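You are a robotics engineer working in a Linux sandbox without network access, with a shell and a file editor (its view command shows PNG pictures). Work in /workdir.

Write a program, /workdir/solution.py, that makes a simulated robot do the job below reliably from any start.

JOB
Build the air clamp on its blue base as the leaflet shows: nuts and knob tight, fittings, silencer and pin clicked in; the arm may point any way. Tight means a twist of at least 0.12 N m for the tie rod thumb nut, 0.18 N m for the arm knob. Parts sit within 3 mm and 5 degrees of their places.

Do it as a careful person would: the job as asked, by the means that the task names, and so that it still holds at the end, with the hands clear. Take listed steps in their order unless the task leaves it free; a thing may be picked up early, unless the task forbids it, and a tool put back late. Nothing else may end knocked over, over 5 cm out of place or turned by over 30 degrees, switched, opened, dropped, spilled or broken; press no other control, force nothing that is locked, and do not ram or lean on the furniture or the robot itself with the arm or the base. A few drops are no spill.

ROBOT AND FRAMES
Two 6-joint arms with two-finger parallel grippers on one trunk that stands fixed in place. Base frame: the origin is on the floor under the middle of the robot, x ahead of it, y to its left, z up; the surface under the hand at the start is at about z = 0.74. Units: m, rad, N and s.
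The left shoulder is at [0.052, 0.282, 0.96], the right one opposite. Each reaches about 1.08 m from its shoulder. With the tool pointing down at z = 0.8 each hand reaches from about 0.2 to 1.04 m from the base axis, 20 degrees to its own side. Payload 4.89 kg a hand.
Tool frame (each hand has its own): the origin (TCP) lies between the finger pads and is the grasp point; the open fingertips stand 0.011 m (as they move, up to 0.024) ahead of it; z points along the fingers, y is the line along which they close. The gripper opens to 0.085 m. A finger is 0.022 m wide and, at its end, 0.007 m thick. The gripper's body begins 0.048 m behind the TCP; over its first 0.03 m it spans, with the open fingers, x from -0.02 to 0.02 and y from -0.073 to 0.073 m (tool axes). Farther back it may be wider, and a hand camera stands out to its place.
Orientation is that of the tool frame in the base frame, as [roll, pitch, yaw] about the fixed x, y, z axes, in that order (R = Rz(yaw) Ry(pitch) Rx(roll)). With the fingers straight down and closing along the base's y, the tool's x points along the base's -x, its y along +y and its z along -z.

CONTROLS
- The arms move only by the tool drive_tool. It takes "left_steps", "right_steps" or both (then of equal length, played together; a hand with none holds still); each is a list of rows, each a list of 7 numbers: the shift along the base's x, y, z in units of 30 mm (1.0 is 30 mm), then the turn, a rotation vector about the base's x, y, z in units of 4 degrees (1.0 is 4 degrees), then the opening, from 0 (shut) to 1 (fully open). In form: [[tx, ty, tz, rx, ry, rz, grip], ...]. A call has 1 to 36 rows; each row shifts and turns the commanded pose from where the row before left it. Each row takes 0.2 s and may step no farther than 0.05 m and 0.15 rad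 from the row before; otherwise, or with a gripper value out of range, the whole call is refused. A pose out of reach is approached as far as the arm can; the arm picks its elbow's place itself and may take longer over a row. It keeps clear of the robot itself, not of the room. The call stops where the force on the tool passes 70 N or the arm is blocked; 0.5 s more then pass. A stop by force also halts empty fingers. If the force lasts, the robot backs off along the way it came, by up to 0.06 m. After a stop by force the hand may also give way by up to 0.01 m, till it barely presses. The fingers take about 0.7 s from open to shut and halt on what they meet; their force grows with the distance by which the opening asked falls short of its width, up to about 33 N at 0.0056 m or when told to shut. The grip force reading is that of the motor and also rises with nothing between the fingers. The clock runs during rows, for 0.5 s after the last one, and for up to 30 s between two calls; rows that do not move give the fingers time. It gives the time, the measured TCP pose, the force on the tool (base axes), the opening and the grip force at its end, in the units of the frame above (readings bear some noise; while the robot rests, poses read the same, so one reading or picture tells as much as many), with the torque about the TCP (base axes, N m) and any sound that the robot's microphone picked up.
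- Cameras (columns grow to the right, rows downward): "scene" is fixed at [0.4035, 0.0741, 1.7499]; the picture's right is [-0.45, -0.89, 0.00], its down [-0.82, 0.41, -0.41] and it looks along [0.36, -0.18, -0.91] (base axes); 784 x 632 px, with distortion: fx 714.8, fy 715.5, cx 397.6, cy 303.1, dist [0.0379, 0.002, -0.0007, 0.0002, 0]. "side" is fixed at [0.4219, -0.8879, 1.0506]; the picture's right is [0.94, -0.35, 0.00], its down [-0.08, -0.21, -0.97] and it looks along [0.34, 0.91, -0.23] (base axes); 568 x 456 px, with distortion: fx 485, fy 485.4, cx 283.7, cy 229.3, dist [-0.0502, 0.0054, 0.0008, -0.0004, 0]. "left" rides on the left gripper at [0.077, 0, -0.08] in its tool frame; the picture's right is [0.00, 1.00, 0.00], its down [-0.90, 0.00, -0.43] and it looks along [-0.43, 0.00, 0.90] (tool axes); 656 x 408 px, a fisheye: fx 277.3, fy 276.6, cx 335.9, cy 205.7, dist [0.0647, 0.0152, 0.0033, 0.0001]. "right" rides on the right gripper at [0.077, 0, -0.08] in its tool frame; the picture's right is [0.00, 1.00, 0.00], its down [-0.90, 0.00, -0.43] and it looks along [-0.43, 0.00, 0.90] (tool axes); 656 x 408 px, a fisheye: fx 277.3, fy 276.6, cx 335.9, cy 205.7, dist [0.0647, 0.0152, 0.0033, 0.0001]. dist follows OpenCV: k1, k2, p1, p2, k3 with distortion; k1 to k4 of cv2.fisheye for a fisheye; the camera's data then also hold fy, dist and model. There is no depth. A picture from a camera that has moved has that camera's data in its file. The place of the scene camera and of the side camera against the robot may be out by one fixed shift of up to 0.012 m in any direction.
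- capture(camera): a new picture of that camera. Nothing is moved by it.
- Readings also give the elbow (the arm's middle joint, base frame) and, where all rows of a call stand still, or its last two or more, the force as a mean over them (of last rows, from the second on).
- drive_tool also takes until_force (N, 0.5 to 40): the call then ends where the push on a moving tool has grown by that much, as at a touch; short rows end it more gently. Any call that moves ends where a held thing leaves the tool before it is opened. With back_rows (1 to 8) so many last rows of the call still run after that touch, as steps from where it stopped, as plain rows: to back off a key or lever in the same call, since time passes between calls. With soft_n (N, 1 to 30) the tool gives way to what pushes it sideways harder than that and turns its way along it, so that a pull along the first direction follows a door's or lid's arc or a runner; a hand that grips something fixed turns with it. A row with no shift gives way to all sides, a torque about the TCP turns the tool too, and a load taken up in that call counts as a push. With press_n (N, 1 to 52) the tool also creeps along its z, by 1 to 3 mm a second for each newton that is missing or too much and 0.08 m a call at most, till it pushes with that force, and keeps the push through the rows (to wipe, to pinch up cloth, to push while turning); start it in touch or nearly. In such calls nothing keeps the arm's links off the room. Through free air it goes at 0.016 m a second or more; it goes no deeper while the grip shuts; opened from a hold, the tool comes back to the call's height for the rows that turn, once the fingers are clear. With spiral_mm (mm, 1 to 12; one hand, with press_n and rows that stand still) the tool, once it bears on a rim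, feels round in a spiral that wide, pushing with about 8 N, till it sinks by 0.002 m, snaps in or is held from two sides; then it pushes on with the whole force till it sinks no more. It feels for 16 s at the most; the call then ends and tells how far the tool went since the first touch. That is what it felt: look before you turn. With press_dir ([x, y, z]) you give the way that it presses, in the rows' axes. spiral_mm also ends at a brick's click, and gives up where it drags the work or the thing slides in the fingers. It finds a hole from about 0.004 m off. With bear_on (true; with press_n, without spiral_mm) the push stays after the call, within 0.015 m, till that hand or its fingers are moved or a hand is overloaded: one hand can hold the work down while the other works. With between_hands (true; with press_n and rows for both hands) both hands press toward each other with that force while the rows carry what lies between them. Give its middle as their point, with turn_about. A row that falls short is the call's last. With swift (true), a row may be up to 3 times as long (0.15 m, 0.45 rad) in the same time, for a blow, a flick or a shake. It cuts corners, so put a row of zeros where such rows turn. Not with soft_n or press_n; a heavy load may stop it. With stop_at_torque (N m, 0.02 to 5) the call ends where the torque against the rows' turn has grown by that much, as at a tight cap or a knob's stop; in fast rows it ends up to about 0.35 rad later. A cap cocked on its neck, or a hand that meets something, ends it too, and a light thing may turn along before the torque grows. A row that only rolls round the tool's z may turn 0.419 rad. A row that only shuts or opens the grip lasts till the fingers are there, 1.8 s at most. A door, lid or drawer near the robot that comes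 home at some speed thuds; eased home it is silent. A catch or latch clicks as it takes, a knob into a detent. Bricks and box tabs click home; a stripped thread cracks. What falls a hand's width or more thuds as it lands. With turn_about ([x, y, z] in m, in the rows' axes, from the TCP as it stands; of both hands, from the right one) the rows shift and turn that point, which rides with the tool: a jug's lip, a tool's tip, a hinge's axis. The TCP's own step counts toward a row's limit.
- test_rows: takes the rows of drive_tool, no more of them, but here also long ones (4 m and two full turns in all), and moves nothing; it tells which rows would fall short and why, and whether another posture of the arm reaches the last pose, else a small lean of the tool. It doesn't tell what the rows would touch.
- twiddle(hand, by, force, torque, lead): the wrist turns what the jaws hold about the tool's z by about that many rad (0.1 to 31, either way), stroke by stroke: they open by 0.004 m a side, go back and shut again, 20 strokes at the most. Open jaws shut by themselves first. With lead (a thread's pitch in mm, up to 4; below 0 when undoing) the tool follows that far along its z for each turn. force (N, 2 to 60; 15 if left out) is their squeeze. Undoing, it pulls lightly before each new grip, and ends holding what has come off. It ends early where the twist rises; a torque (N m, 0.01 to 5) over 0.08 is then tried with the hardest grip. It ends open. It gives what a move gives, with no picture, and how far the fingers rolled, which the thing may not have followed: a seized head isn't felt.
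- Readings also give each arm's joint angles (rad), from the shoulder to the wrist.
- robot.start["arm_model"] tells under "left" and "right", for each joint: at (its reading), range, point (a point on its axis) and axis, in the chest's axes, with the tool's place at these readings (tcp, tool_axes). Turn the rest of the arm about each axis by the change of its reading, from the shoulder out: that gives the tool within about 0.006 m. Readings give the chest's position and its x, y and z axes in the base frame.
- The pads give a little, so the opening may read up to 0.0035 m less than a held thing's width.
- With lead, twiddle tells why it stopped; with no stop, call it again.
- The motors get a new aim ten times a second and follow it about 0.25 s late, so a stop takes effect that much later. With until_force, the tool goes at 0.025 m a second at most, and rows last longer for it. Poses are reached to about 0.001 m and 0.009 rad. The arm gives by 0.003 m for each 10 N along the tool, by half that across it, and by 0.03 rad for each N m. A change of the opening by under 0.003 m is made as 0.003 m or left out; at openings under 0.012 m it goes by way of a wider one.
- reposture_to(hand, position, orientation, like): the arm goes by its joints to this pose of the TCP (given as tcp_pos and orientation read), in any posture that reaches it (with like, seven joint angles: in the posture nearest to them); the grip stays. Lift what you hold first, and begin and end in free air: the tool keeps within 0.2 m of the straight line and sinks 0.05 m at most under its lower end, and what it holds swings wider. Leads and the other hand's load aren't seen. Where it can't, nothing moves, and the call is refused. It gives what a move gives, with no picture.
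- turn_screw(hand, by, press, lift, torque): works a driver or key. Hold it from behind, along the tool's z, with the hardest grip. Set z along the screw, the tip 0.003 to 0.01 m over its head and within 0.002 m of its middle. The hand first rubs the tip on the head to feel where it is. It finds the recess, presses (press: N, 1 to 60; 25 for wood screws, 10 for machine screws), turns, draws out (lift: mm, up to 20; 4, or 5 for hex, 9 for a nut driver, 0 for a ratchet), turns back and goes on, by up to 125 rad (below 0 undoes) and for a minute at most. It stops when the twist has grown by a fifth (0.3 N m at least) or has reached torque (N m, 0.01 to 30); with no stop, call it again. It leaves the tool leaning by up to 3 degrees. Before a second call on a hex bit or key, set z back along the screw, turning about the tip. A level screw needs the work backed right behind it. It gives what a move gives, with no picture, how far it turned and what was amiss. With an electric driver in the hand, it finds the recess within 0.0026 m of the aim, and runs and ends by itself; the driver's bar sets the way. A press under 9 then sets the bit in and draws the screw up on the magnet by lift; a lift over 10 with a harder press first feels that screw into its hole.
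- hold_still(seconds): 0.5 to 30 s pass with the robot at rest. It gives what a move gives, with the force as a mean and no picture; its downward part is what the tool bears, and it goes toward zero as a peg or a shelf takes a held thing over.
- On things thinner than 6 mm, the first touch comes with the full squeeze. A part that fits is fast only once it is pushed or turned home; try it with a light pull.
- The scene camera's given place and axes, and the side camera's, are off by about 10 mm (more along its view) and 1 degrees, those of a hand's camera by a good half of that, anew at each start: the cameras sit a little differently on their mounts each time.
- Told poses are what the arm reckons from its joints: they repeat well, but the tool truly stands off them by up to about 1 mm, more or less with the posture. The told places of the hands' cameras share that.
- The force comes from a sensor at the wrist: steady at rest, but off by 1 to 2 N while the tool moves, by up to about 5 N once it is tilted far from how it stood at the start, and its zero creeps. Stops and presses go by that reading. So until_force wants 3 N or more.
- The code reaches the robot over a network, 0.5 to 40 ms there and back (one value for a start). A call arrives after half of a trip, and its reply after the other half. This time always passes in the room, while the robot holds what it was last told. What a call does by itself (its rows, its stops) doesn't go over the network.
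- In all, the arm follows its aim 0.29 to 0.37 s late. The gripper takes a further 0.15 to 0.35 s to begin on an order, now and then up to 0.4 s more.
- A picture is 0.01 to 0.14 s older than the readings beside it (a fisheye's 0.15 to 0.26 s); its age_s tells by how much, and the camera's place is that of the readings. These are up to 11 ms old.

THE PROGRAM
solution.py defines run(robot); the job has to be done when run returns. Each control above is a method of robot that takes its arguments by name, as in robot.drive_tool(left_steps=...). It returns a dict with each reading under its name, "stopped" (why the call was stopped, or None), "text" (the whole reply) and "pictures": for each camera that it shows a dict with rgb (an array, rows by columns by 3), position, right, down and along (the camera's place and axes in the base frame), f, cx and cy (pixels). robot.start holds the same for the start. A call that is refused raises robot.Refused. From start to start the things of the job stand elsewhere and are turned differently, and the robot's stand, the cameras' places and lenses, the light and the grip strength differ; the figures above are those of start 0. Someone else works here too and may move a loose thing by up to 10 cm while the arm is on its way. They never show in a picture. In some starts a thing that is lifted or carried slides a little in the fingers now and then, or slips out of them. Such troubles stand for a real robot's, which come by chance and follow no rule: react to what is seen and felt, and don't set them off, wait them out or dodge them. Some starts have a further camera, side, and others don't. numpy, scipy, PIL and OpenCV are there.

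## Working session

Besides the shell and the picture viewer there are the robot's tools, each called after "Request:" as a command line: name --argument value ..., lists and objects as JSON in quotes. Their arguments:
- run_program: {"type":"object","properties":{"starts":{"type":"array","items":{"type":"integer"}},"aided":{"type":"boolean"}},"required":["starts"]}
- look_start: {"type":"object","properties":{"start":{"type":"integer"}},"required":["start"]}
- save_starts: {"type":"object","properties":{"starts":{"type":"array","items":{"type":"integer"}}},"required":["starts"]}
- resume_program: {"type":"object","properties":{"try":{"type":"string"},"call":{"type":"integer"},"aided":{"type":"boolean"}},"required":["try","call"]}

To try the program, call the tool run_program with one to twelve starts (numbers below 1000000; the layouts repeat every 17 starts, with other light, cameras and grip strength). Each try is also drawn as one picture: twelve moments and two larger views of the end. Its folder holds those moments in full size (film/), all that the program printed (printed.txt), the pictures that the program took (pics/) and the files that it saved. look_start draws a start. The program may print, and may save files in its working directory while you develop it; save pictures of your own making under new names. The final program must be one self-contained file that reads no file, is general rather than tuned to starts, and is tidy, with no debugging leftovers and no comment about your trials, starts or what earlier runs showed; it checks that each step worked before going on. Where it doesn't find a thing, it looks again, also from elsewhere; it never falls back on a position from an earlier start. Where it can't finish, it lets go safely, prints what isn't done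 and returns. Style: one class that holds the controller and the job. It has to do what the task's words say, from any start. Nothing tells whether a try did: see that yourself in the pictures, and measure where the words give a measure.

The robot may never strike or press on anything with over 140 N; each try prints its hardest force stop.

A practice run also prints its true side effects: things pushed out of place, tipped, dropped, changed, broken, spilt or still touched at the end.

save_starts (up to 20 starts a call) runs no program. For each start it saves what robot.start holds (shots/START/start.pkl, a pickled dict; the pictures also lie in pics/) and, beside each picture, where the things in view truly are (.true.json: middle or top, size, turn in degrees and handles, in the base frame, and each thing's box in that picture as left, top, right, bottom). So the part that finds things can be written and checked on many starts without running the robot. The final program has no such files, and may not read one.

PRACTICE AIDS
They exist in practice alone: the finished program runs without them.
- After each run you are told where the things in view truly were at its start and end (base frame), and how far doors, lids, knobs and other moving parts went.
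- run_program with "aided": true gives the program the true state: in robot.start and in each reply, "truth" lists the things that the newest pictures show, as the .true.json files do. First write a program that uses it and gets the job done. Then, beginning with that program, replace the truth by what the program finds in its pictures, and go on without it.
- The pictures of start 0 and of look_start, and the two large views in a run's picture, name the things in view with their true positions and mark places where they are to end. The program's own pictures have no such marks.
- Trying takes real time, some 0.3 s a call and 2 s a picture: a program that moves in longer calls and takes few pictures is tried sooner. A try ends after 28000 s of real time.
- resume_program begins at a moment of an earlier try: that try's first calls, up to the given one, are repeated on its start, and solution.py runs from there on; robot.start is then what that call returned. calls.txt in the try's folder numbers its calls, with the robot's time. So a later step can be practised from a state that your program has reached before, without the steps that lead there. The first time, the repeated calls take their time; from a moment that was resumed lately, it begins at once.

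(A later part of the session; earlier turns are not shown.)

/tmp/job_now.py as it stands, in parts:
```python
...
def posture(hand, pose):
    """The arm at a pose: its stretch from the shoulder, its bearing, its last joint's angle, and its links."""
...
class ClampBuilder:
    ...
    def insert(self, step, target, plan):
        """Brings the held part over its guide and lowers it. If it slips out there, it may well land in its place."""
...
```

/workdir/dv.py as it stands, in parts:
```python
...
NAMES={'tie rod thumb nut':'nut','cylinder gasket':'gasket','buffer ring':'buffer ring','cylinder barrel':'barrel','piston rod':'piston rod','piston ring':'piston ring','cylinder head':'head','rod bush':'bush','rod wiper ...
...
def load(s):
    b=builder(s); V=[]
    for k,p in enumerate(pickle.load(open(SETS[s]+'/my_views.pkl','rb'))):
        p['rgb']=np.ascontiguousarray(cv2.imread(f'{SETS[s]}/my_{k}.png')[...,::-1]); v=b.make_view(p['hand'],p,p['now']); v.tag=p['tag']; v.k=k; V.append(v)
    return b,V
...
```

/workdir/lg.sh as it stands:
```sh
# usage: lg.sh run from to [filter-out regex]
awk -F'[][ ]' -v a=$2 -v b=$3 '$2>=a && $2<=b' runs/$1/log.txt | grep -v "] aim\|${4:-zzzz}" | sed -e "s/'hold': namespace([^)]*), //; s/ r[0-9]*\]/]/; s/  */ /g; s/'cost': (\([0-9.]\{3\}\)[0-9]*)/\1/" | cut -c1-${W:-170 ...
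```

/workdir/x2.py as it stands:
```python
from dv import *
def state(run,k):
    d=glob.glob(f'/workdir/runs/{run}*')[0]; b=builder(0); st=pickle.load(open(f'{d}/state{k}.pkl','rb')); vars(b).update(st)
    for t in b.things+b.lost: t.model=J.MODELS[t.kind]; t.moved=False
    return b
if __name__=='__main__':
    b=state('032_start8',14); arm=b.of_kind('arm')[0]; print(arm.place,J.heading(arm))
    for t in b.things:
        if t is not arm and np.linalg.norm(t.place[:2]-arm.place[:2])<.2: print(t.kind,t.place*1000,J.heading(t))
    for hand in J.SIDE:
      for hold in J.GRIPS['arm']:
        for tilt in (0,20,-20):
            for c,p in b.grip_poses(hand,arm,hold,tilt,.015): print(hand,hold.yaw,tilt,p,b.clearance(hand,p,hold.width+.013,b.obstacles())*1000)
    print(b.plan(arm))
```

View /workdir/v/a.png

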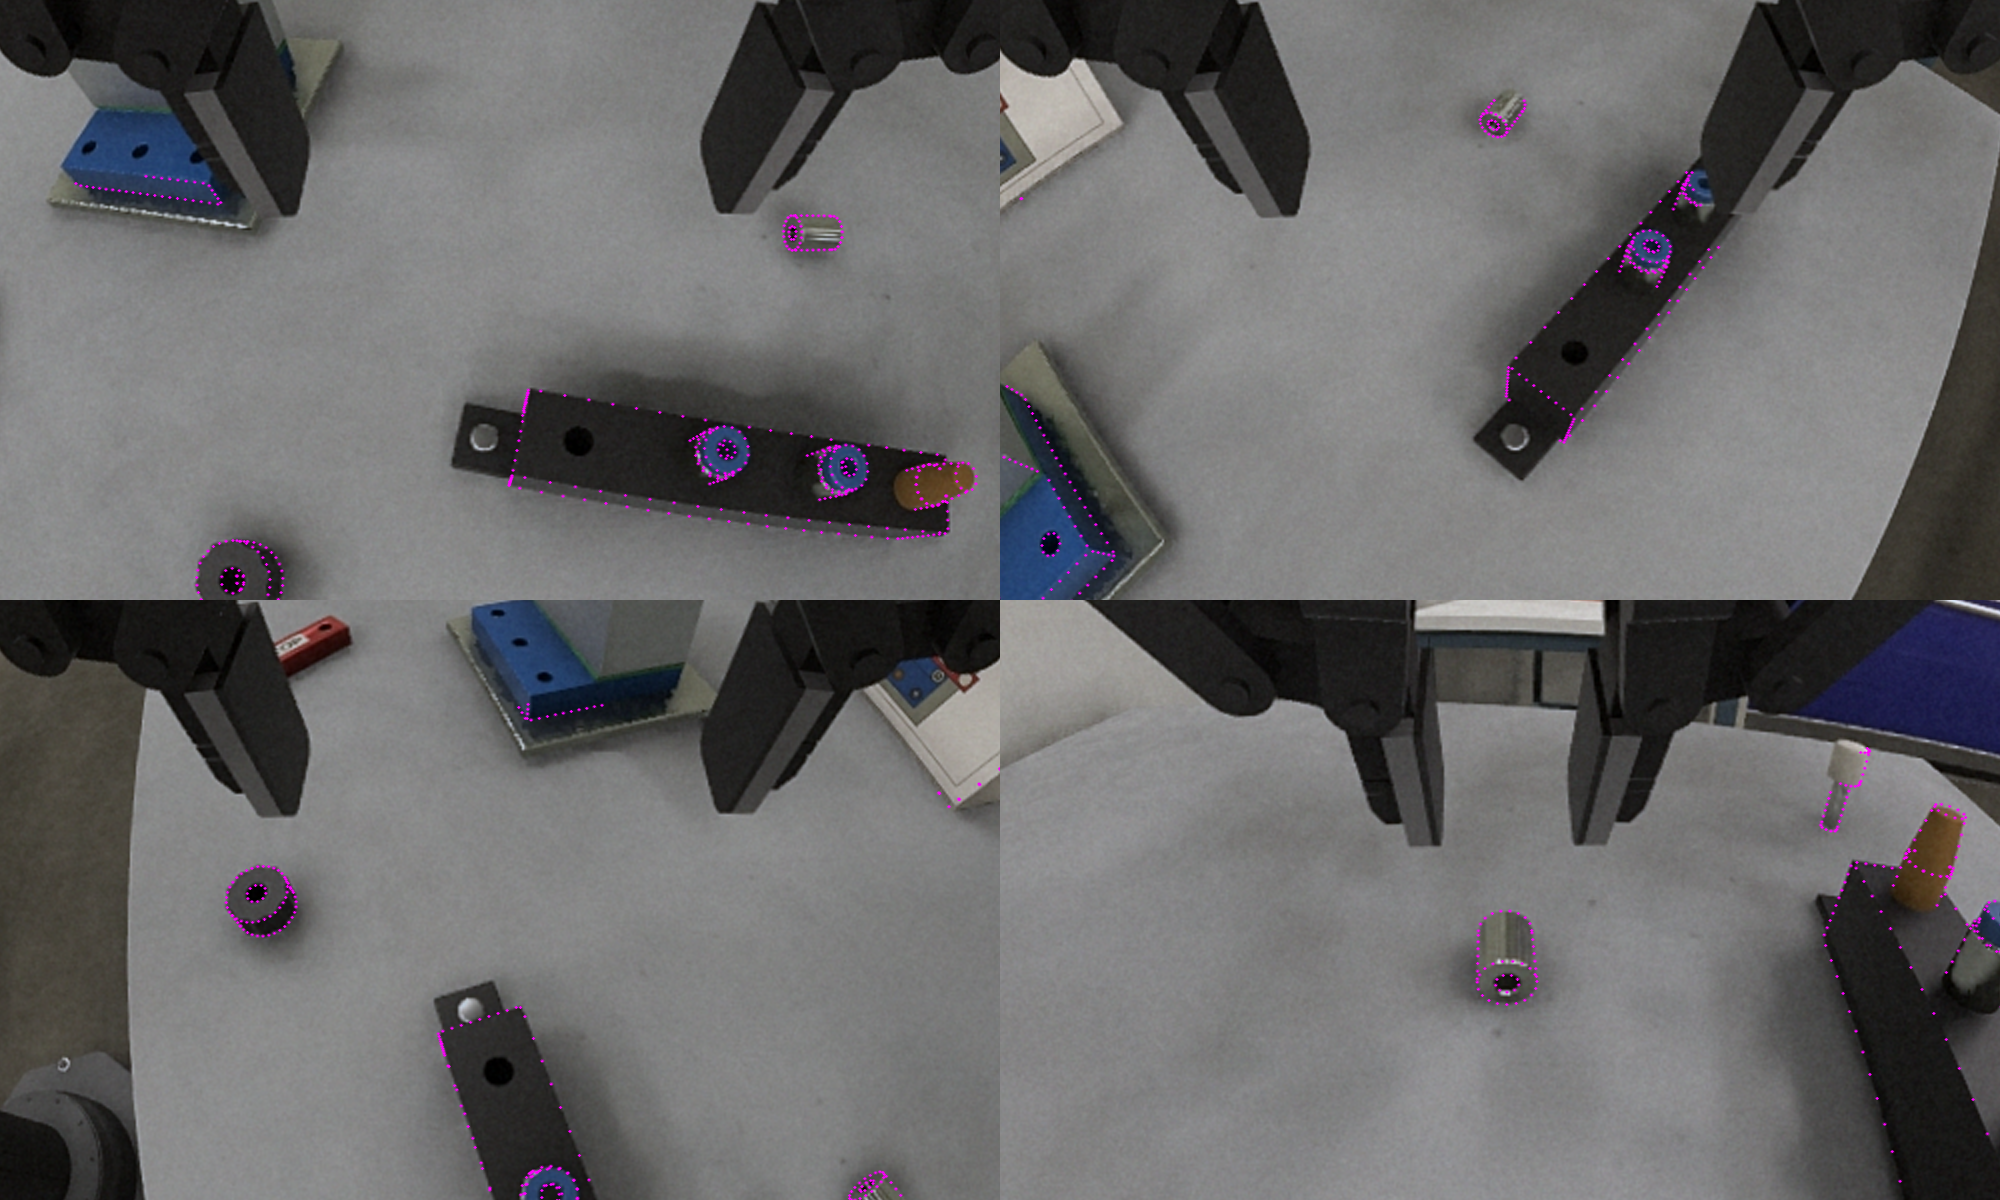

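```bash
cd /workdir && F="follow\|truth-est\|slide\|stroke\|tighten\|torque grew"; echo 36; W=230 ./lg.sh 039_start36 360 400 "$F";  W=230 ./lg.sh 039_start36 600 695 "$F"; echo 38; W=200 ./lg.sh 039_start38 445 830 "$F\|confirm [^n]" | sed 's/(\[0.8[48][0-9], -0.0[0-9]*, 0.851\], [-0-9.]*, 0),* *//g'
```

```text
36
[360 807s] FORCED DROP nut 12 22
[364 813s] LOST nut [ 0.773 -0.262 0.834] [([0.836, 0.111, 0.751], -7.0, 0), ([0.657, -0.205, 0.751], -96.0, 0), ([0.73, -0.332, 0.781], -169.0, 0), ([0.907, -0.415, 0.751], -85.0, 0)]
[364 813s] TROUBLE the nut slipped out of the fingers
[372 828s] confirm arm 2.74 [ 0.225 -0.004 -0. ] -36.57
[372 828s] fallen nut [(0.94, ([ 633., -166., 761.]), 93), (0.84, ([ 896., -404., 760.]), 91)]
[378 864s] fallen nut [(0.46, ([ 652., -207., 771.]), 94)]
[384 885s] fallen nut [(0.42, ([ 903., -418., 769.]), 92)]
[609 1451s] === STEP 13 nut MB 327
[609 1451s] plan nut [1.104 0.497 0.748] 15.54 left take [ 1.092 0.508 0.766 1.359 38. ] put None 0 aside 0.00
[612 1464s] confirm nut 0.44 [-1.319 -0.481 0. ] -88.09
[613 1464s] LOST nut [1.104 0.497 0.748] [([0.883, -0.074, 0.851], -26.0, 0), ([0.883, -0.146, 0.851], -144.0, 0), ([0.73, -0.332, 0.781], -169.0, 0), ([0.845, -0.146, 0.851], -69.0, 0)]
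[613 1464s] TROUBLE the nut is not where it was
[621 1480s] fallen nut [(0.54, ([1128., 479., 748.]), 90), (0.43, ([1087., 485., 751.]), 0)]
[627 1510s] fallen nut [(0.55, ([1144., 481., 748.]), 90), (0.55, ([1169., 481., 748.]), 90), (0.5, ([1089., 508., 748.]), 90), (0.36, ([1122., 506., 748.]), 90)]
[633 1530s] fallen nut [(0.56, ([1132., 479., 748.]), 90), (0.54, ([1094., 509., 748.]), 90), (0.36, ([1121., 511., 751.]), 0)]
[666 1595s] fallen nut [(1.93, ([582., 213., 754.]), 18), (1.2, ([1118., 502., 748.]), 90), (1.16, ([1057., 480., 748.]), 90), (1.06, ([580., -80., 748.]), 90)]
[666 1595s] plan nut [0.578 0.213 0.743] 0.63 right take [0.583 0.213 0.778 0.259 0. ] put None 0 aside 0.00
[668 1625s] confirm nut 0.04 [-0.103 -3.021 0. ] 0.26
[669 1625s] LOST nut [0.578 0.213 0.743] [([0.883, -0.074, 0.851], -26.0, 0), ([0.883, -0.146, 0.851], -144.0, 0), ([0.73, -0.332, 0.781], -169.0, 0), ([0.845, -0.146, 0.851], -69.0, 0)]
[669 1625s] TROUBLE the nut is not where it was
[678 1650s] fallen nut [(0.89, ([593., 47., 749.]), 104), (0.83, ([593., 169., 749.]), 104), (0.66, ([594., 74., 748.]), 90), (0.63, ([593., 112., 748.]), 90)]
[684 1684s] fallen nut [(0.72, ([595., 2., 748.]), 90), (0.71, ([595., 67., 748.]), 90)]
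[690 1705s] plan nut [0.606 0.002 0.748] 3.78 left take [ 0.579 0.003 0.767 -2.273 30. ] put None 0 aside 0.00
[692 1710s] confirm nut 0.15 [-2.739 -4.8 0. ] -10.10
[693 1710s] LOST nut [0.606 0.002 0.748] [([0.883, -0.074, 0.851], -26.0, 0), ([0.883, -0.146, 0.851], -144.0, 0), ([0.73, -0.332, 0.781], -169.0, 0), ([0.845, -0.146, 0.851], -69.0, 0)]
[693 1710s] TROUBLE the nut is not where it was
38
[446 1002s] FORCED DROP nut 11 16
[448 1006s] CALL drive_tool thud
[450 1008s] LOST nut [ 0.859 -0.029 0.88 ] [([0.648, -0.209, 0.747], 62.0, 90), ([0.644, -0.05, 0.751], -160.0, 0)]
[450 1008s] TROUBLE the nut slipped out of the fingers
[458 1024s] fallen nut []
[492 1119s] fallen nut [(2.34, ([644., -50., 751.]), 0), (0.93, ([580., 80., 748.]), 90), (0.82, ([580., -71., 748.]), 90)]
[492 1119s] plan nut [ 0.644 -0.05 0.74 ] 0.90 right take [ 0.642 -0.051 0.776 15. 5. ] put [ 0.881 -0.025 0.882 29.967 5. ] 0 aside 0.00
[494 1153s] confirm nut 2.02 [-0.048 -0.037 -0. ] -0.00
[497 1158s] gripped nut 16.10 15.70
[500 1162s] CALL drive_tool stopped in row 7 (right hand): the held thing left the tool; the commanded pose is now the measured one None
[501 1162s] LOST nut [ 0.644 -0.05 0.872] [([0.648, -0.209, 0.747], 62.0, 90), ([0.559, 0.064, 0.666], -82.0, 159)]
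[501 1162s] TROUBLE the nut slipped out of the fingers
[502 1164s] CALL drive_tool thud, thud
[509 1177s] fallen nut [(0.99, ([ 643., -192., 760.]), 94), (0.5, ([ 814., -136., 757.]), 92), (0.49, ([ 592., -220., 748.]), 90)]
[515 1206s] fallen nut [(0.49, ([ 642., -215., 761.]), 6)]
[521 1224s] fallen nut [(0.49, ([ 801., -118., 757.]), 98)]
[527 1245s] fallen nut [(0.68, ([ 592., -261., 748.]), 90), (0.67, ([ 592., -193., 748.]), 90), (0.64, ([ 592., -225., 748.]), 90)]
[561 1315s] fallen nut [(0.93, ([580., 83., 750.]), 90), (0.49, ([1031., 528., 748.]), 90)]
[567 1362s] fallen nut [(0.57, ([595., 41., 748.]), 90), (0.55, ([595., 87., 748.]), 90)]
[574 1391s] fallen nut [(0.83, ([1090., 580., 748.]), 90), (0.41, ([1052., 548., 751.]), 0), (0.37, ([984., 547., 749.]), 2)]
[580 1414s] plan nut [ 0.658 -0.211 0.748] 3.78 left take [ 0.633 -0.205 0.767 -13.903 30. ] put None 0 aside 0.00
[582 1419s] confirm nut 1.33 [ 0.388 -2.075 0. ] -25.38
[585 1424s] gripped nut 14.90 15.70
[587 1426s] set down nut [ 0.706 -0.139 0.766 -135.033 -60. ] [0. 0. 1.] 0
[592 1441s] plan nut [ 0.72 -0.125 0.74 ] 1.31 right take [ 0.717 -0.126 0.776 14.967 7. ] put [ 0.881 -0.026 0.882 29.967 7. ] 0 aside 0.00
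[595 1454s] confirm nut 1.98 [-0.718 -0.33 0. ] -135.03
[598 1459s] gripped nut 15.50 15.70
[604 1470s] touch nut [-0.167 -0.313 -5.906] [0.0, 0.2, 1.0] 0
[605 1472s] TROUBLE the nut is upside down
[605 1472s] set down nut [ 0.792 0.073 0.776 29.967 7. ] [-0.005 -0.003 -1. ] 0
[615 1499s] plan nut [0.795 0.075 0.762] 14.06 right take [ 0.789 0.076 0.767 -15.033 30. ] put None 0 aside 0.00
[617 1510s] confirm nut 2.37 [-0.242 0.693 0. ] 30.02
[620 1516s] gripped nut 15.50 15.70
[622 1517s] set down nut [ 0.791 0.085 0.754 -105.033 -60. ] [0.259 0.966 0.005] 10.99
[624 1528s] CALL drive_tool stopped in row 6 (right hand): the arm was blocked (forearm on something outside); the commanded pose is now the measure None
[626 1531s] plan nut [0.792 0.089 0.748] 4.75 left take [ 0.799 0.115 0.767 -105.033 30. ] put None 0 aside 0.00
[629 1544s] confirm nut 0.43 [ 1.575 -1.348 0. ] -96.10
[630 1544s] LOST nut [0.792 0.089 0.748] [([0.794, 0.078, 0.747], 0.0, 90), ([0.391, -0.039, 0.007], 108.0, 90)]
[630 1544s] TROUBLE the nut is not where it was
[638 1563s] fallen nut [(1.04, ([794., 78., 748.]), 90)]
[644 1596s] fallen nut [(1.24, ([794., 78., 748.]), 90)]
[650 1617s] plan nut [0.794 0.067 0.748] 4.04 left take [ 0.794 0.093 0.767 -89.445 30. ] put None 0 aside 0.00
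[652 1620s] confirm nut 2.41 [ 0.147 -0.509 0. ] -89.38
[655 1625s] gripped nut 14.90 15.70
[657 1627s] set down nut [ 0.805 0.092 0.767 59.967 -60. ] [0. 0. 1.] 0
[662 1642s] plan nut [0.795 0.075 0.74 ] 1.67 left take [ 0.791 0.076 0.777 -15.033 10. ] put [ 0.881 -0.021 0.883 -60.033 10. ] 0 aside 0.00
[664 1649s] confirm nut 2.29 [1.431 1.174 0. ] 59.97
[667 1654s] gripped nut 15.50 15.70
[673 1662s] touch nut [0.975 0.154 5.42 ] [-0.6, 0.1, 0.0] 0
[674 1675s] CALL drive_tool stopped in row 8 (left hand): it sank and bears again, or is held from two sides; the commanded pose is now the measured None
[674 1675s] press 4 {'spiral_mm': 2} 1.00 None True
[675 1676s] spiral nut [ 0.644 -0.537 -5.992] [-1.5, 0.7, 0.5]
[676 1678s] TROUBLE the nut is upside down
[676 1678s] set down nut [ 0.791 0.076 0.777 -15.033 10. ] [ 0.003 -0.001 -1. ] 0
[686 1705s] plan nut [0.795 0.075 0.762] 13.95 left take [ 0.79 0.076 0.767 -15.033 30. ] put None 0 aside 0.00
[688 1714s] confirm nut 2.17 [ 0.457 -0.461 -0. ] -14.99
[691 1719s] gripped nut 15.50 15.70
[693 1720s] set down nut [ 0.778 0.089 0.753 59.967 -60. ] [-0.5 -0.866 -0.003] 9.89
[697 1733s] plan nut [0.775 0.084 0.748] 4.23 left take [ 0.762 0.062 0.767 59.967 30. ] put None 0 aside 0.00
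[699 1738s] confirm nut 2.14 [-1.324 0.675 -0. ] 59.19
[702 1743s] gripped nut 14.90 15.70
[704 1745s] set down nut [ 0.805 0.092 0.767 59.967 -60. ] [0. 0. 1.] 0
[708 1756s] plan nut [0.795 0.075 0.74 ] 1.57 right take [ 0.792 0.073 0.777 29.967 10. ] put [ 0.88 -0.026 0.883 29.967 10. ] 0 aside 0.00
[711 1769s] confirm nut 2.01 [ 0.335 -0.497 -0. ] 59.97
[714 1775s] gripped nut 15.50 15.70
[720 1782s] touch nut [ 0.301 -0.176 -0.395] [0.2, -0.3, 1.3] 0
[722 1785s] screw nut right [ 0.882 -0.025 0.882 29.967 3. ]
[771 1900s] === STEP 13 nut MB 333
[771 1900s] plan nut [1.09 0.569 0.748] 15.13 left take [ 1.079 0.58 0.767 -0.599 34. ] put None 0 aside 0.00
[774 1913s] confirm nut 0.61 [-0.601 2.134 0. ] -90.48
[777 1918s] gripped nut 0.00 21.80
[778 1918s] LOST nut [1.089 0.571 0.748] [([0.391, -0.039, 0.007], 108.0, 90)]
[778 1918s] TROUBLE the fingers missed the nut
[786 1935s] fallen nut [(0.94, ([1117., 530., 748.]), 90)]
[792 1967s] fallen nut [(0.93, ([1112., 577., 748.]), 90), (0.67, ([1109., 529., 748.]), 90)]
[792 1967s] plan nut [1.113 0.566 0.748] 17.44 left take [ 1.098 0.576 0.765 182.553 -46. ] put None 0 aside 0.00
[795 1987s] confirm nut 0.84 [ 2.118 3.377 -0. ] -91.23
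[798 1992s] gripped nut 0.00 21.80
[799 1992s] LOST nut [1.115 0.569 0.748] [([0.391, -0.039, 0.007], 108.0, 90)]
[799 1992s] TROUBLE the fingers missed the nut
[808 2015s] fallen nut [(1.06, ([1127., 532., 748.]), 90), (0.49, ([1161., 528., 748.]), 90)]
[814 2046s] fallen nut [(0.97, ([1128., 580., 748.]), 90), (0.62, ([1108., 529., 748.]), 90), (0.59, ([1149., 530., 748.]), 90)]
[820 2066s] plan nut [1.128 0.569 0.748] 19.72 left take [ 1.105 0.579 0.764 182.974 -52. ] put None 0 aside 0.00
[823 2080s] confirm nut 0.67 [-3.67 0.154 -0. ] -90.85
[826 2086s] gripped nut 0.00 21.80
[827 2086s] LOST nut [1.125 0.57 0.748] [([0.391, -0.039, 0.007], 108.0, 90)]
[827 2086s] TROUBLE the fingers missed the nut
```

```bash
cd /workdir && for d in runs/03[2-9]_start*; do grep -A1 "left the tool" $d/log.txt 2>/dev/null | grep -v "^--" | sed -e 's/CALL drive_tool stopped in //; s/: the held.*//; s/(\[0.8[48][0-9], -*0.[01][0-9]*, 0.851\], [-0-9.]*, 0),* *//g; s/  */ /g' | tr '\n' ' ' | cut -c1-420 | sed "s|^|$(basename $d) |"; echo; done | grep -v "^$" | cut -c1-330
```

```text
032_start1 [270 890s r1216] row 6 (right hand) [270 890s r1216] aim 0 [-128.397 -247.424 70.201] [ 0.031 -0.054 -14.394] [386 1257s r1698] row 6 (left hand) [386 1257s r1698] aim 0 [297.318 436.872 -66.323] [ 31.36 -45.406 64.066] 
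032_start4 [196 428s r515] row 5 (right hand) [196 428s r515] aim 0 [-215.003 -91.136 -73.799] [ 0.178 0.128 -0.001] 
032_start5 [77 185s r294] row 12 (right hand) [77 185s r294] aim 0 [-210.489 394.358 96.201] [ -0.158 0.192 -27.699] [239 541s r618] row 8 (right hand) [239 541s r618] aim 0 [-183.23 -174.488 -49.397] [ 0.114 -0.159 -14.68 ] [304 957s r1133] row 7 (right hand) [304 957s r1133] aim 0 [-221.545 -330.817 40.201] [ 0.073 -0.287 -44.
032_start7 [125 290s r374] row 35 (left hand) [125 290s r374] aim 0 [-8.794 50.41 6. ] [ 0.219 0.08 28.858] [159 361s r438] row 2 (left hand) [159 361s r438] aim 0 [-0.241 -0.247 3.142] [ 0.339 -0.086 -0.124] 
033_start1 [245 516s r80] row 3 (left hand) [245 516s r80] roll F [ 1.5 -2.1 -0.5] T [-0.07 0.05 -0.01] op 15.30 2.60 tcp [881. 4.4 880.5] j -150 
036_start12 [364 786s r1266] row 6 (right hand) [365 786s r1268] LOST nut [ 0.89 -0.379 0.88 ] [([0.841, -0.312, 0.754], -86.0, 40), ([0.952, -0.148, 0.751], -102.0, 0)] 
036_start13 [366 843s r1369] row 4 (left hand) [367 843s r1370] LOST nut [0.951 0.131 0.754] [([0.95, 0.133, 0.751], 177.0, 0), ([0.909, -0.066, 0.751], 161.0, 0), ] 
037_start12 [298 634s r740] row 14 (right hand) [299 634s r741] LOST nut [0.769 0.016 0.93 ] [([0.745, 0.048, 0.757], 24.0, 0), ([0.89, -0.381, 0.751], -68.0, 0), ([0.952, -0.148, 0.751], -102.0, 0)] [315 678s r785] row 8 (right hand) [316 678s r786] LOST nut [0.746 0.049 0.913] [([0.763, -0.086, 0.756], 19.0, 120), ([0.89, -0.3
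037_start18 [196 430s r472] row 6 (left hand) [197 430s r473] LOST head [0.823 0.222 0.873] [([0.824, 0.224, 0.749], 54.0, 0)] [424 946s r1139] row 9 (right hand) [425 946s r1140] LOST nut [ 0.67 -0.354 0.88 ] [([0.669, -0.356, 0.755], -113.0, 1), ] 
037_start19 [109 253s r310] row 7 (left hand) [110 253s r311] LOST barrel [1.034 0.213 0.875] [([1.028, 0.23, 0.765], 160.0, 0)] 
038_start11 [406 883s r1440] row 11 (right hand) [407 883s r1442] LOST nut [ 0.689 -0.277 0.822] [([0.666, -0.317, 0.751], 50.0, 0), ] 
038_start21 [228 502s r739] row 7 (right hand) [229 502s r740] LOST nut [ 0.696 -0.232 0.791] [([0.692, -0.286, 0.747], 167.0, 90), ([0.709, -0.084, 0.751], -121.0, 0), ([0.84, -0.44, 0.751], -25.0, 0), ([0.74, -0.048, 0.751], 168.0, 0)] 
038_start23 [470 1040s r1711] row 13 (right hand) [471 1040s r1712] LOST knob [ 0.773 -0.263 0.856] [([0.737, -0.307, 0.749], 100.0, 0)] 
038_start29 [608 1344s r2257] row 12 (right hand) [609 1344s r2258] LOST pin [ 0.72 -0.204 0.865] [] 
039_start33 [239 523s r678] row 2 (left hand) [239 523s r678] gripped gasket 11.20 54.00 [698 1560s r2344] row 16 (right hand) [699 1560s r2345] LOST silencer [ 0.787 -0.208 0.85 ] [] 
039_start35 [581 1432s r1951] row 1 (right hand) [582 1432s r1953] LOST nut [ 0.734 -0.324 0.769] [([0.88, 0.078, 0.851], -108.0, 0), ([0.838, -0.268, 0.747], 14.0, 90)] 
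039_start38 [318 702s r865] row 9 (right hand) [319 702s r866] LOST nut [ 0.739 -0.192 0.811] [([0.648, -0.209, 0.747], 62.0, 90), ([0.709, -0.085, 0.751], -121.0, 0), ([0.84, -0.44, 0.751], -25.0, 0), ([0.74, -0.049, 0.751], 168.0, 0)] [500 1162s r1574] row 7 (right hand) [501 1162s r1576] LOST nut [ 0.644 -0.05 0.872] [([0.648
```

View /workdir/runs/039_start38/film.png

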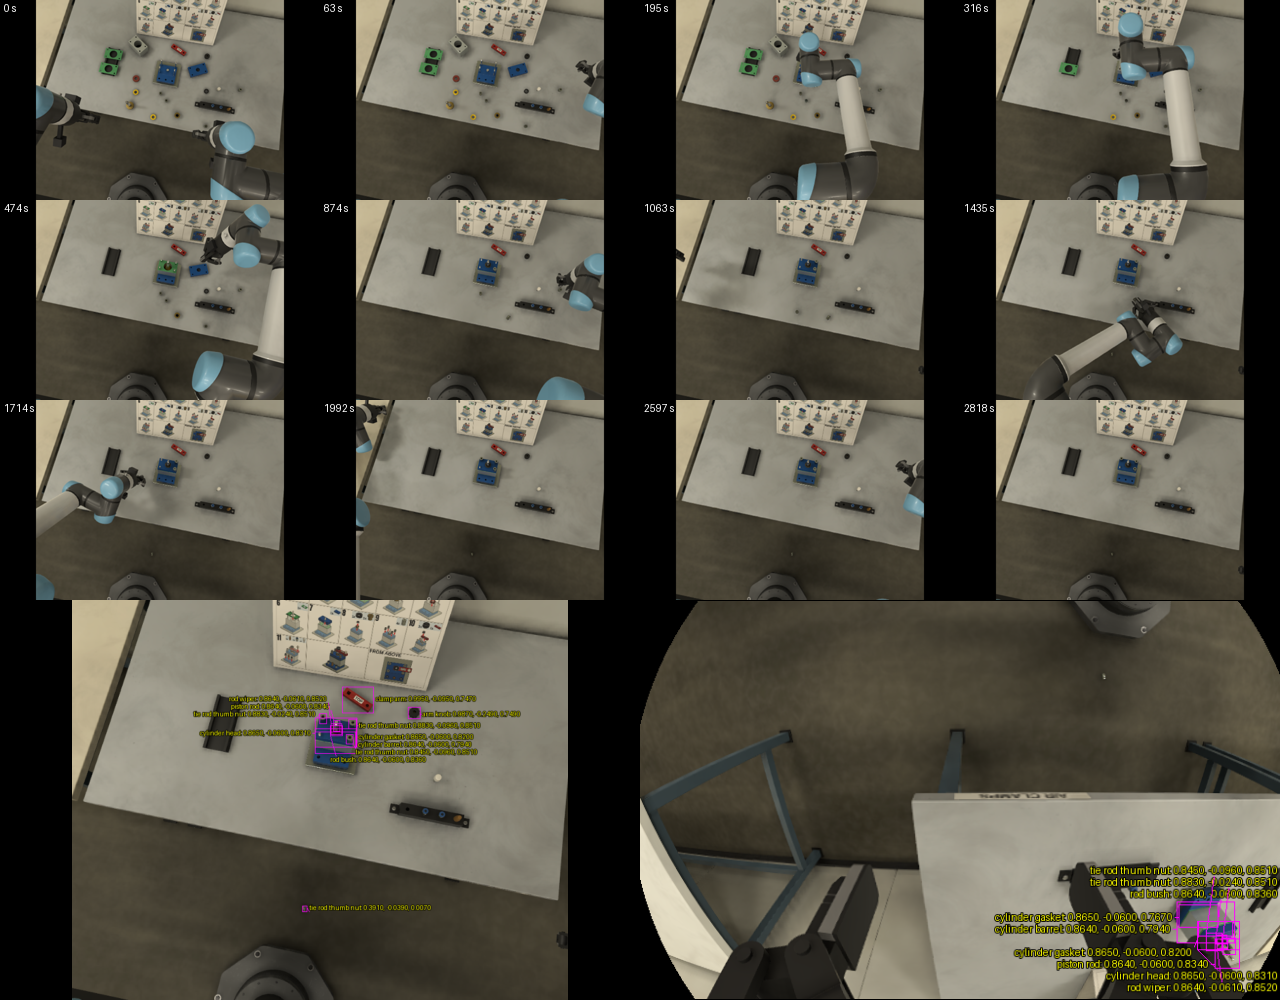

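```bash
cd /workdir && grep -n "^ *62[1-7]\b" runs/039_start38/calls.txt | cut -c1-300; grep -h "blocked" runs/03[6-9]*/log.txt | cut -c1-160; cat > /tmp/q5.py <<'E'
import sys; sys.path.insert(0,'/workdir')
from dv import *
from x2 import state
b=state('039_start38',12)
for p in ([0.791,0.085,0.754,-105,-60],[0.791,0.085,0.785,-105,-60]):
    a=J.posture('right',np.array(p)); print(a.joints*1000,a.stretch,a.roll)
for t in b.things: print(t.kind,t.place*1000)
E
python /tmp/q5.py; sed -n 1,60p kin.py
```

```text
621:621 1515.8 s capture
622:622 1517.4 s drive_tool
623:623 1525.2 s drive_tool
624:624 1527.6 s drive_tool
625:625 1529.1 s drive_tool
626:626 1530.7 s drive_tool
627:627 1538.2 s drive_tool
[624 1528s r1964] CALL drive_tool stopped in row 6 (right hand): the arm was blocked (forearm on something outside); the commanded pose is now the measure None
[[ 446.573 -325.554 1109.219]
 [ 693.962 -265.113  811.209]
 [ 662.325 -135.622  811.209]
 [ 736.757 -117.437  875.   ]] 0.669355212720817 -137.63015468823218
[[ 437.533 -327.763 1132.007]
 [ 693.962 -265.113  842.209]
 [ 662.325 -135.622  842.209]
 [ 736.757 -117.437  906.   ]] 0.6631533502346282 -137.63015468823218
base [864.228 -60.388 740.   ]
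leaflet [1056.418  -50.625  740.   ]
gasket [864.228 -60.388 819.   ]
gasket [864.228 -60.388 766.   ]
gasket rack [857.2  242.23 740.  ]
silencer [ 723.906 -390.418  761.   ]
fitting [ 723.932 -350.236  761.   ]
fitting [ 723.793 -310.173  761.   ]
fitting rack [ 723.863 -330.204  740.   ]
arm [995.812 -94.677 740.   ]
buffer ring [864.228 -60.388 766.   ]
piston ring [864.228 -60.388 788.   ]
piston rod [864.228 -60.388 774.   ]
barrel [864.228 -60.388 769.   ]
knob [ 987.656 -248.636  740.   ]
wiper [864.228 -60.388 848.   ]
pin [ 817.058 -330.596  740.   ]
nut [845.188 -96.953 840.   ]
nut [740.296 -48.63  740.   ]
nut [882.843 -97.076 840.   ]
buffer ring [864.228 -60.388 796.   ]
head [864.228 -60.388 822.   ]
bush [864.228 -60.388 824.   ]
nut [ 658.293 -211.122  747.75 ]
import numpy as np
from scipy.spatial.transform import Rotation as Rot
DOWN = Rot.from_matrix([[-1, 0, 0], [0, 1, 0], [0, 0, -1]])
def down(yaw=0.0, pitch=0.0):
    return Rot.from_euler('z', yaw, degrees=True) * Rot.from_euler('y', -pitch, degrees=True) * DOWN
def span(h,p,R):
    s=1 if h=='left' else -1
    M=R.as_matrix(); z=M[:,2]
    B=np.array([0.06,0.42*s,0.96]); W=np.array(p)-0.242*z; v=W-B
    a=np.arctan2(v[1],v[0])+s*np.arcsin(0.1333/np.hypot(v[0],v[1]))
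    e=np.array([np.cos(a),np.sin(a),0]); t=np.array([-np.sin(a),np.cos(a),0])
    a5=np.cross(z,t); a5/=np.linalg.norm(a5)
    q=v-0.0997*a5
    y0=np.cross(a5,z)
    roll=np.arctan2(np.cross(y0,M[:,1])@z,y0@M[:,1])
    return np.hypot(q@e,q[2]),np.degrees(roll)
```

```bash
cd /workdir && cat > z1.py <<'E'
"""collect events: (run, kind, view numbers, spot)"""
import glob,re,pickle,os,numpy as np
from dv import NAMES
EV=[]
for d in sorted(glob.glob('runs/03[6-9]_start*')):
    last=0; spot=None; first=False
    for l in open(d+'/log.txt'):
        m=re.match(r'\[(\d+) .*?\] LOST (.*?) \[(.*?)\]',l)
        if m: last=int(m[1]); spot=np.array(m[3].split(),float); first=True; continue
        m=re.match(r'\[(\d+) .*?\] fallen (.*?) \[',l)
        if m and spot is not None:
            n=int(m[1]); N=[k for k in range(last+1,n+1) if os.path.exists(f'{d}/my_{k}.pkl')]; last=n
            if N and (first or len(N)>5):
                recs=[pickle.load(open(f'{d}/my_{k}.pkl','rb')) for k in N]
                T={tuple(t['centre']):t for r in recs for t in r['truth'] or [] if NAMES.get(t['name'],t['name'].replace('pressure ',''))==m[2]}
                known=[t[1] for t in recs[-1]['things'] if t[0]==m[2]]
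                T=[t for c,t in T.items() if all(np.linalg.norm(np.array(c[:2])-k[:2])>.016 or abs(c[2]-k[2])>.03 for k in known)]
                EV.append(dict(run=os.path.basename(d),kind=m[2],N=N,spot=spot,truth=[(t['centre'],t.get('tilt')) for t in T],sweep=len(N)>5))
            first=False
pickle.dump(EV,open('events.pkl','wb'))
import collections
print(len(EV),collections.Counter((e['kind'],e['sweep']) for e in EV))
for i,e in enumerate(EV):
    if e['kind'] in('nut','pin','fitting','silencer','piston rod') : print(i,e['run'],e['kind'],e['N'][0],len(e['N']),e['truth'][:2])
E
python z1.py
```

```text
163 Counter({('nut', False): 41, ('piston rod', True): 22, ('buffer ring', False): 20, ('barrel', False): 14, ('head', False): 8, ('nut', True): 8, ('gasket', False): 7, ('pin', False): 7, ('piston ring', False): 6, ('knob', False): 5, ('fitting', False): 5, ('wiper', False): 4, ('silencer', False): 4, ('piston rod', False): 3, ('arm', False): 3, ('bush', False): 3, ('fitting', True): 2, ('silencer', True): 1})
3 036_start12 nut 369 3 [([0.844, -0.307, 0.747], 90)]
5 036_start13 nut 371 3 [([0.95, 0.133, 0.751], 0)]
7 036_start15 pin 661 3 [([0.858, -0.046, 0.748], 91)]
8 036_start9 nut 240 3 [([0.809, -0.096, 0.751], 0)]
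17 037_start12 nut 303 3 [([0.745, 0.048, 0.751], 0)]
18 037_start12 nut 320 3 [([0.768, -0.106, 0.747], 90)]
19 037_start14 nut 232 3 [([0.884, -0.368, 0.751], 0)]
20 037_start17 pin 608 3 []
22 037_start18 nut 429 3 [([0.669, -0.356, 0.751], 0)]
25 038_start11 nut 411 3 [([0.666, -0.317, 0.751], 0)]
26 038_start21 nut 233 3 [([0.692, -0.286, 0.747], 90)]
27 038_start23 nut 333 3 [([0.952, -0.384, 0.751], 0)]
29 038_start25 nut 398 3 [([0.942, -0.068, 0.751], 0)]
32 038_start28 piston rod 161 3 [([0.863, -0.059, 0.834], 0)]
33 038_start28 piston rod 175 16 [([0.863, -0.059, 0.834], 0)]
34 038_start28 piston rod 209 16 [([0.863, -0.059, 0.834], 0)]
35 038_start28 piston rod 253 16 [([0.882, -0.051, 0.836], 21)]
36 038_start28 piston rod 287 16 [([0.882, -0.051, 0.836], 21)]
37 038_start28 piston rod 335 16 [([0.882, -0.051, 0.836], 21)]
38 038_start28 piston rod 375 16 [([0.882, -0.051, 0.836], 21)]
39 038_start28 piston rod 423 16 [([0.882, -0.051, 0.836], 21)]
40 038_start28 piston rod 457 16 [([0.882, -0.051, 0.836], 21)]
41 038_start28 piston rod 505 16 [([0.882, -0.051, 0.836], 21)]
42 038_start28 piston rod 545 16 [([0.882, -0.051, 0.836], 21)]
43 038_start28 piston rod 593 16 [([0.882, -0.051, 0.836], 21)]
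44 038_start28 piston rod 627 16 [([0.882, -0.051, 0.836], 21)]
45 038_start29 pin 613 3 []
46 038_start29 pin 650 3 []
47 038_start30 piston rod 141 3 [([0.863, 0.04, 0.834], 0)]
48 038_start30 piston rod 147 16 [([0.863, 0.04, 0.834], 0)]
49 038_start30 piston rod 181 16 [([0.863, 0.04, 0.834], 0)]
50 038_start30 piston rod 223 16 [([0.863, 0.04, 0.834], 0)]
51 038_start30 piston rod 257 16 [([0.863, 0.04, 0.834], 0)]
52 038_start30 piston rod 299 16 [([0.863, 0.04, 0.834], 0)]
53 038_start30 piston rod 333 16 [([0.863, 0.04, 0.834], 0)]
54 038_start30 piston rod 381 16 [([0.863, 0.04, 0.834], 0)]
55 038_start30 piston rod 415 16 [([0.863, 0.04, 0.834], 0)]
56 038_start30 piston rod 457 16 [([0.863, 0.04, 0.834], 0)]
57 038_start30 piston rod 491 16 [([0.863, 0.04, 0.834], 0)]
62 039_start32 nut 371 3 [([0.836, -0.124, 0.751], 0)]
72 039_start33 silencer 703 3 []
73 039_start33 silencer 716 16 []
74 039_start33 fitting 815 3 []
75 039_start33 pin 902 3 []
77 039_start34 nut 255 3 [([0.855, -0.264, 0.751], 0)]
78 039_start34 nut 326 3 [([0.869, -0.15, 0.747], 90)]
79 039_start34 fitting 654 3 []
80 039_start34 fitting 673 16 []
81 039_start34 pin 802 1 []
86 039_start35 nut 323 3 [([0.739, -0.042, 0.751], 0)]
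87 039_start35 nut 394 3 [([0.838, -0.268, 0.747], 90)]
88 039_start35 nut 414 16 [([0.838, -0.268, 0.747], 90)]
89 039_start35 nut 563 3 [([0.838, -0.268, 0.747], 90)]
90 039_start35 nut 586 3 [([0.838, -0.268, 0.747], 90)]
91 039_start35 nut 603 3 [([0.838, -0.268, 0.747], 90)]
92 039_start35 nut 638 3 [([0.838, -0.268, 0.747], 90)]
93 039_start35 nut 664 3 [([0.838, -0.268, 0.747], 90)]
97 039_start35 silencer 992 3 []
103 039_start36 nut 368 3 [([0.73, -0.332, 0.781], 0)]
104 039_start36 nut 387 16 [([0.73, -0.332, 0.781], 0)]
105 039_start36 nut 491 3 [([0.683, -0.294, 0.751], 0), ([0.73, -0.332, 0.781], 0)]
106 039_start36 nut 617 3 [([0.73, -0.332, 0.781], 0)]
107 039_start36 nut 635 16 [([0.73, -0.332, 0.781], 0)]
108 039_start36 nut 674 3 [([0.73, -0.332, 0.781], 0)]
109 039_start36 nut 697 3 [([0.73, -0.332, 0.781], 0)]
110 039_start36 nut 720 3 [([0.73, -0.332, 0.781], 0)]
111 039_start36 nut 747 3 [([0.73, -0.332, 0.781], 0)]
112 039_start36 nut 770 3 [([0.73, -0.332, 0.781], 0)]
113 039_start37 piston rod 130 3 [([0.7, -0.062, 0.8], 0)]
116 039_start37 nut 403 3 [([0.756, -0.322, 0.747], 90)]
117 039_start37 nut 474 3 [([0.756, -0.322, 0.747], 90)]
119 039_start37 silencer 702 3 []
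120 039_start37 pin 786 3 []
124 039_start38 nut 323 3 [([0.648, -0.209, 0.747], 90)]
125 039_start38 nut 454 3 [([0.644, -0.05, 0.751], 0)]
126 039_start38 nut 461 16 [([0.644, -0.05, 0.751], 0)]
127 039_start38 nut 505 3 [([0.391, -0.039, 0.007], 90)]
128 039_start38 nut 530 16 [([0.391, -0.039, 0.007], 90)]
129 039_start38 nut 634 3 [([0.794, 0.078, 0.747], 90), ([0.391, -0.039, 0.007], 90)]
130 039_start38 nut 782 3 [([0.391, -0.039, 0.007], 90)]
131 039_start38 nut 804 3 [([0.391, -0.039, 0.007], 90)]
132 039_start38 nut 832 3 [([0.391, -0.039, 0.007], 90)]
133 039_start38 nut 850 16 [([0.391, -0.039, 0.007], 90)]
134 039_start38 nut 902 16 [([0.391, -0.039, 0.007], 90)]
135 039_start38 nut 956 3 [([0.391, -0.039, 0.007], 90)]
136 039_start38 nut 974 16 [([0.391, -0.039, 0.007], 90)]
137 039_start38 nut 1040 3 [([0.391, -0.039, 0.007], 90)]
151 039_start40 nut 354 3 [([0.826, -0.306, 0.751], 0)]
153 039_start40 fitting 746 3 []
159 039_start41 silencer 663 3 []
160 039_start41 fitting 719 3 []
161 039_start41 fitting 771 3 []
162 039_start41 fitting 783 16 []
```

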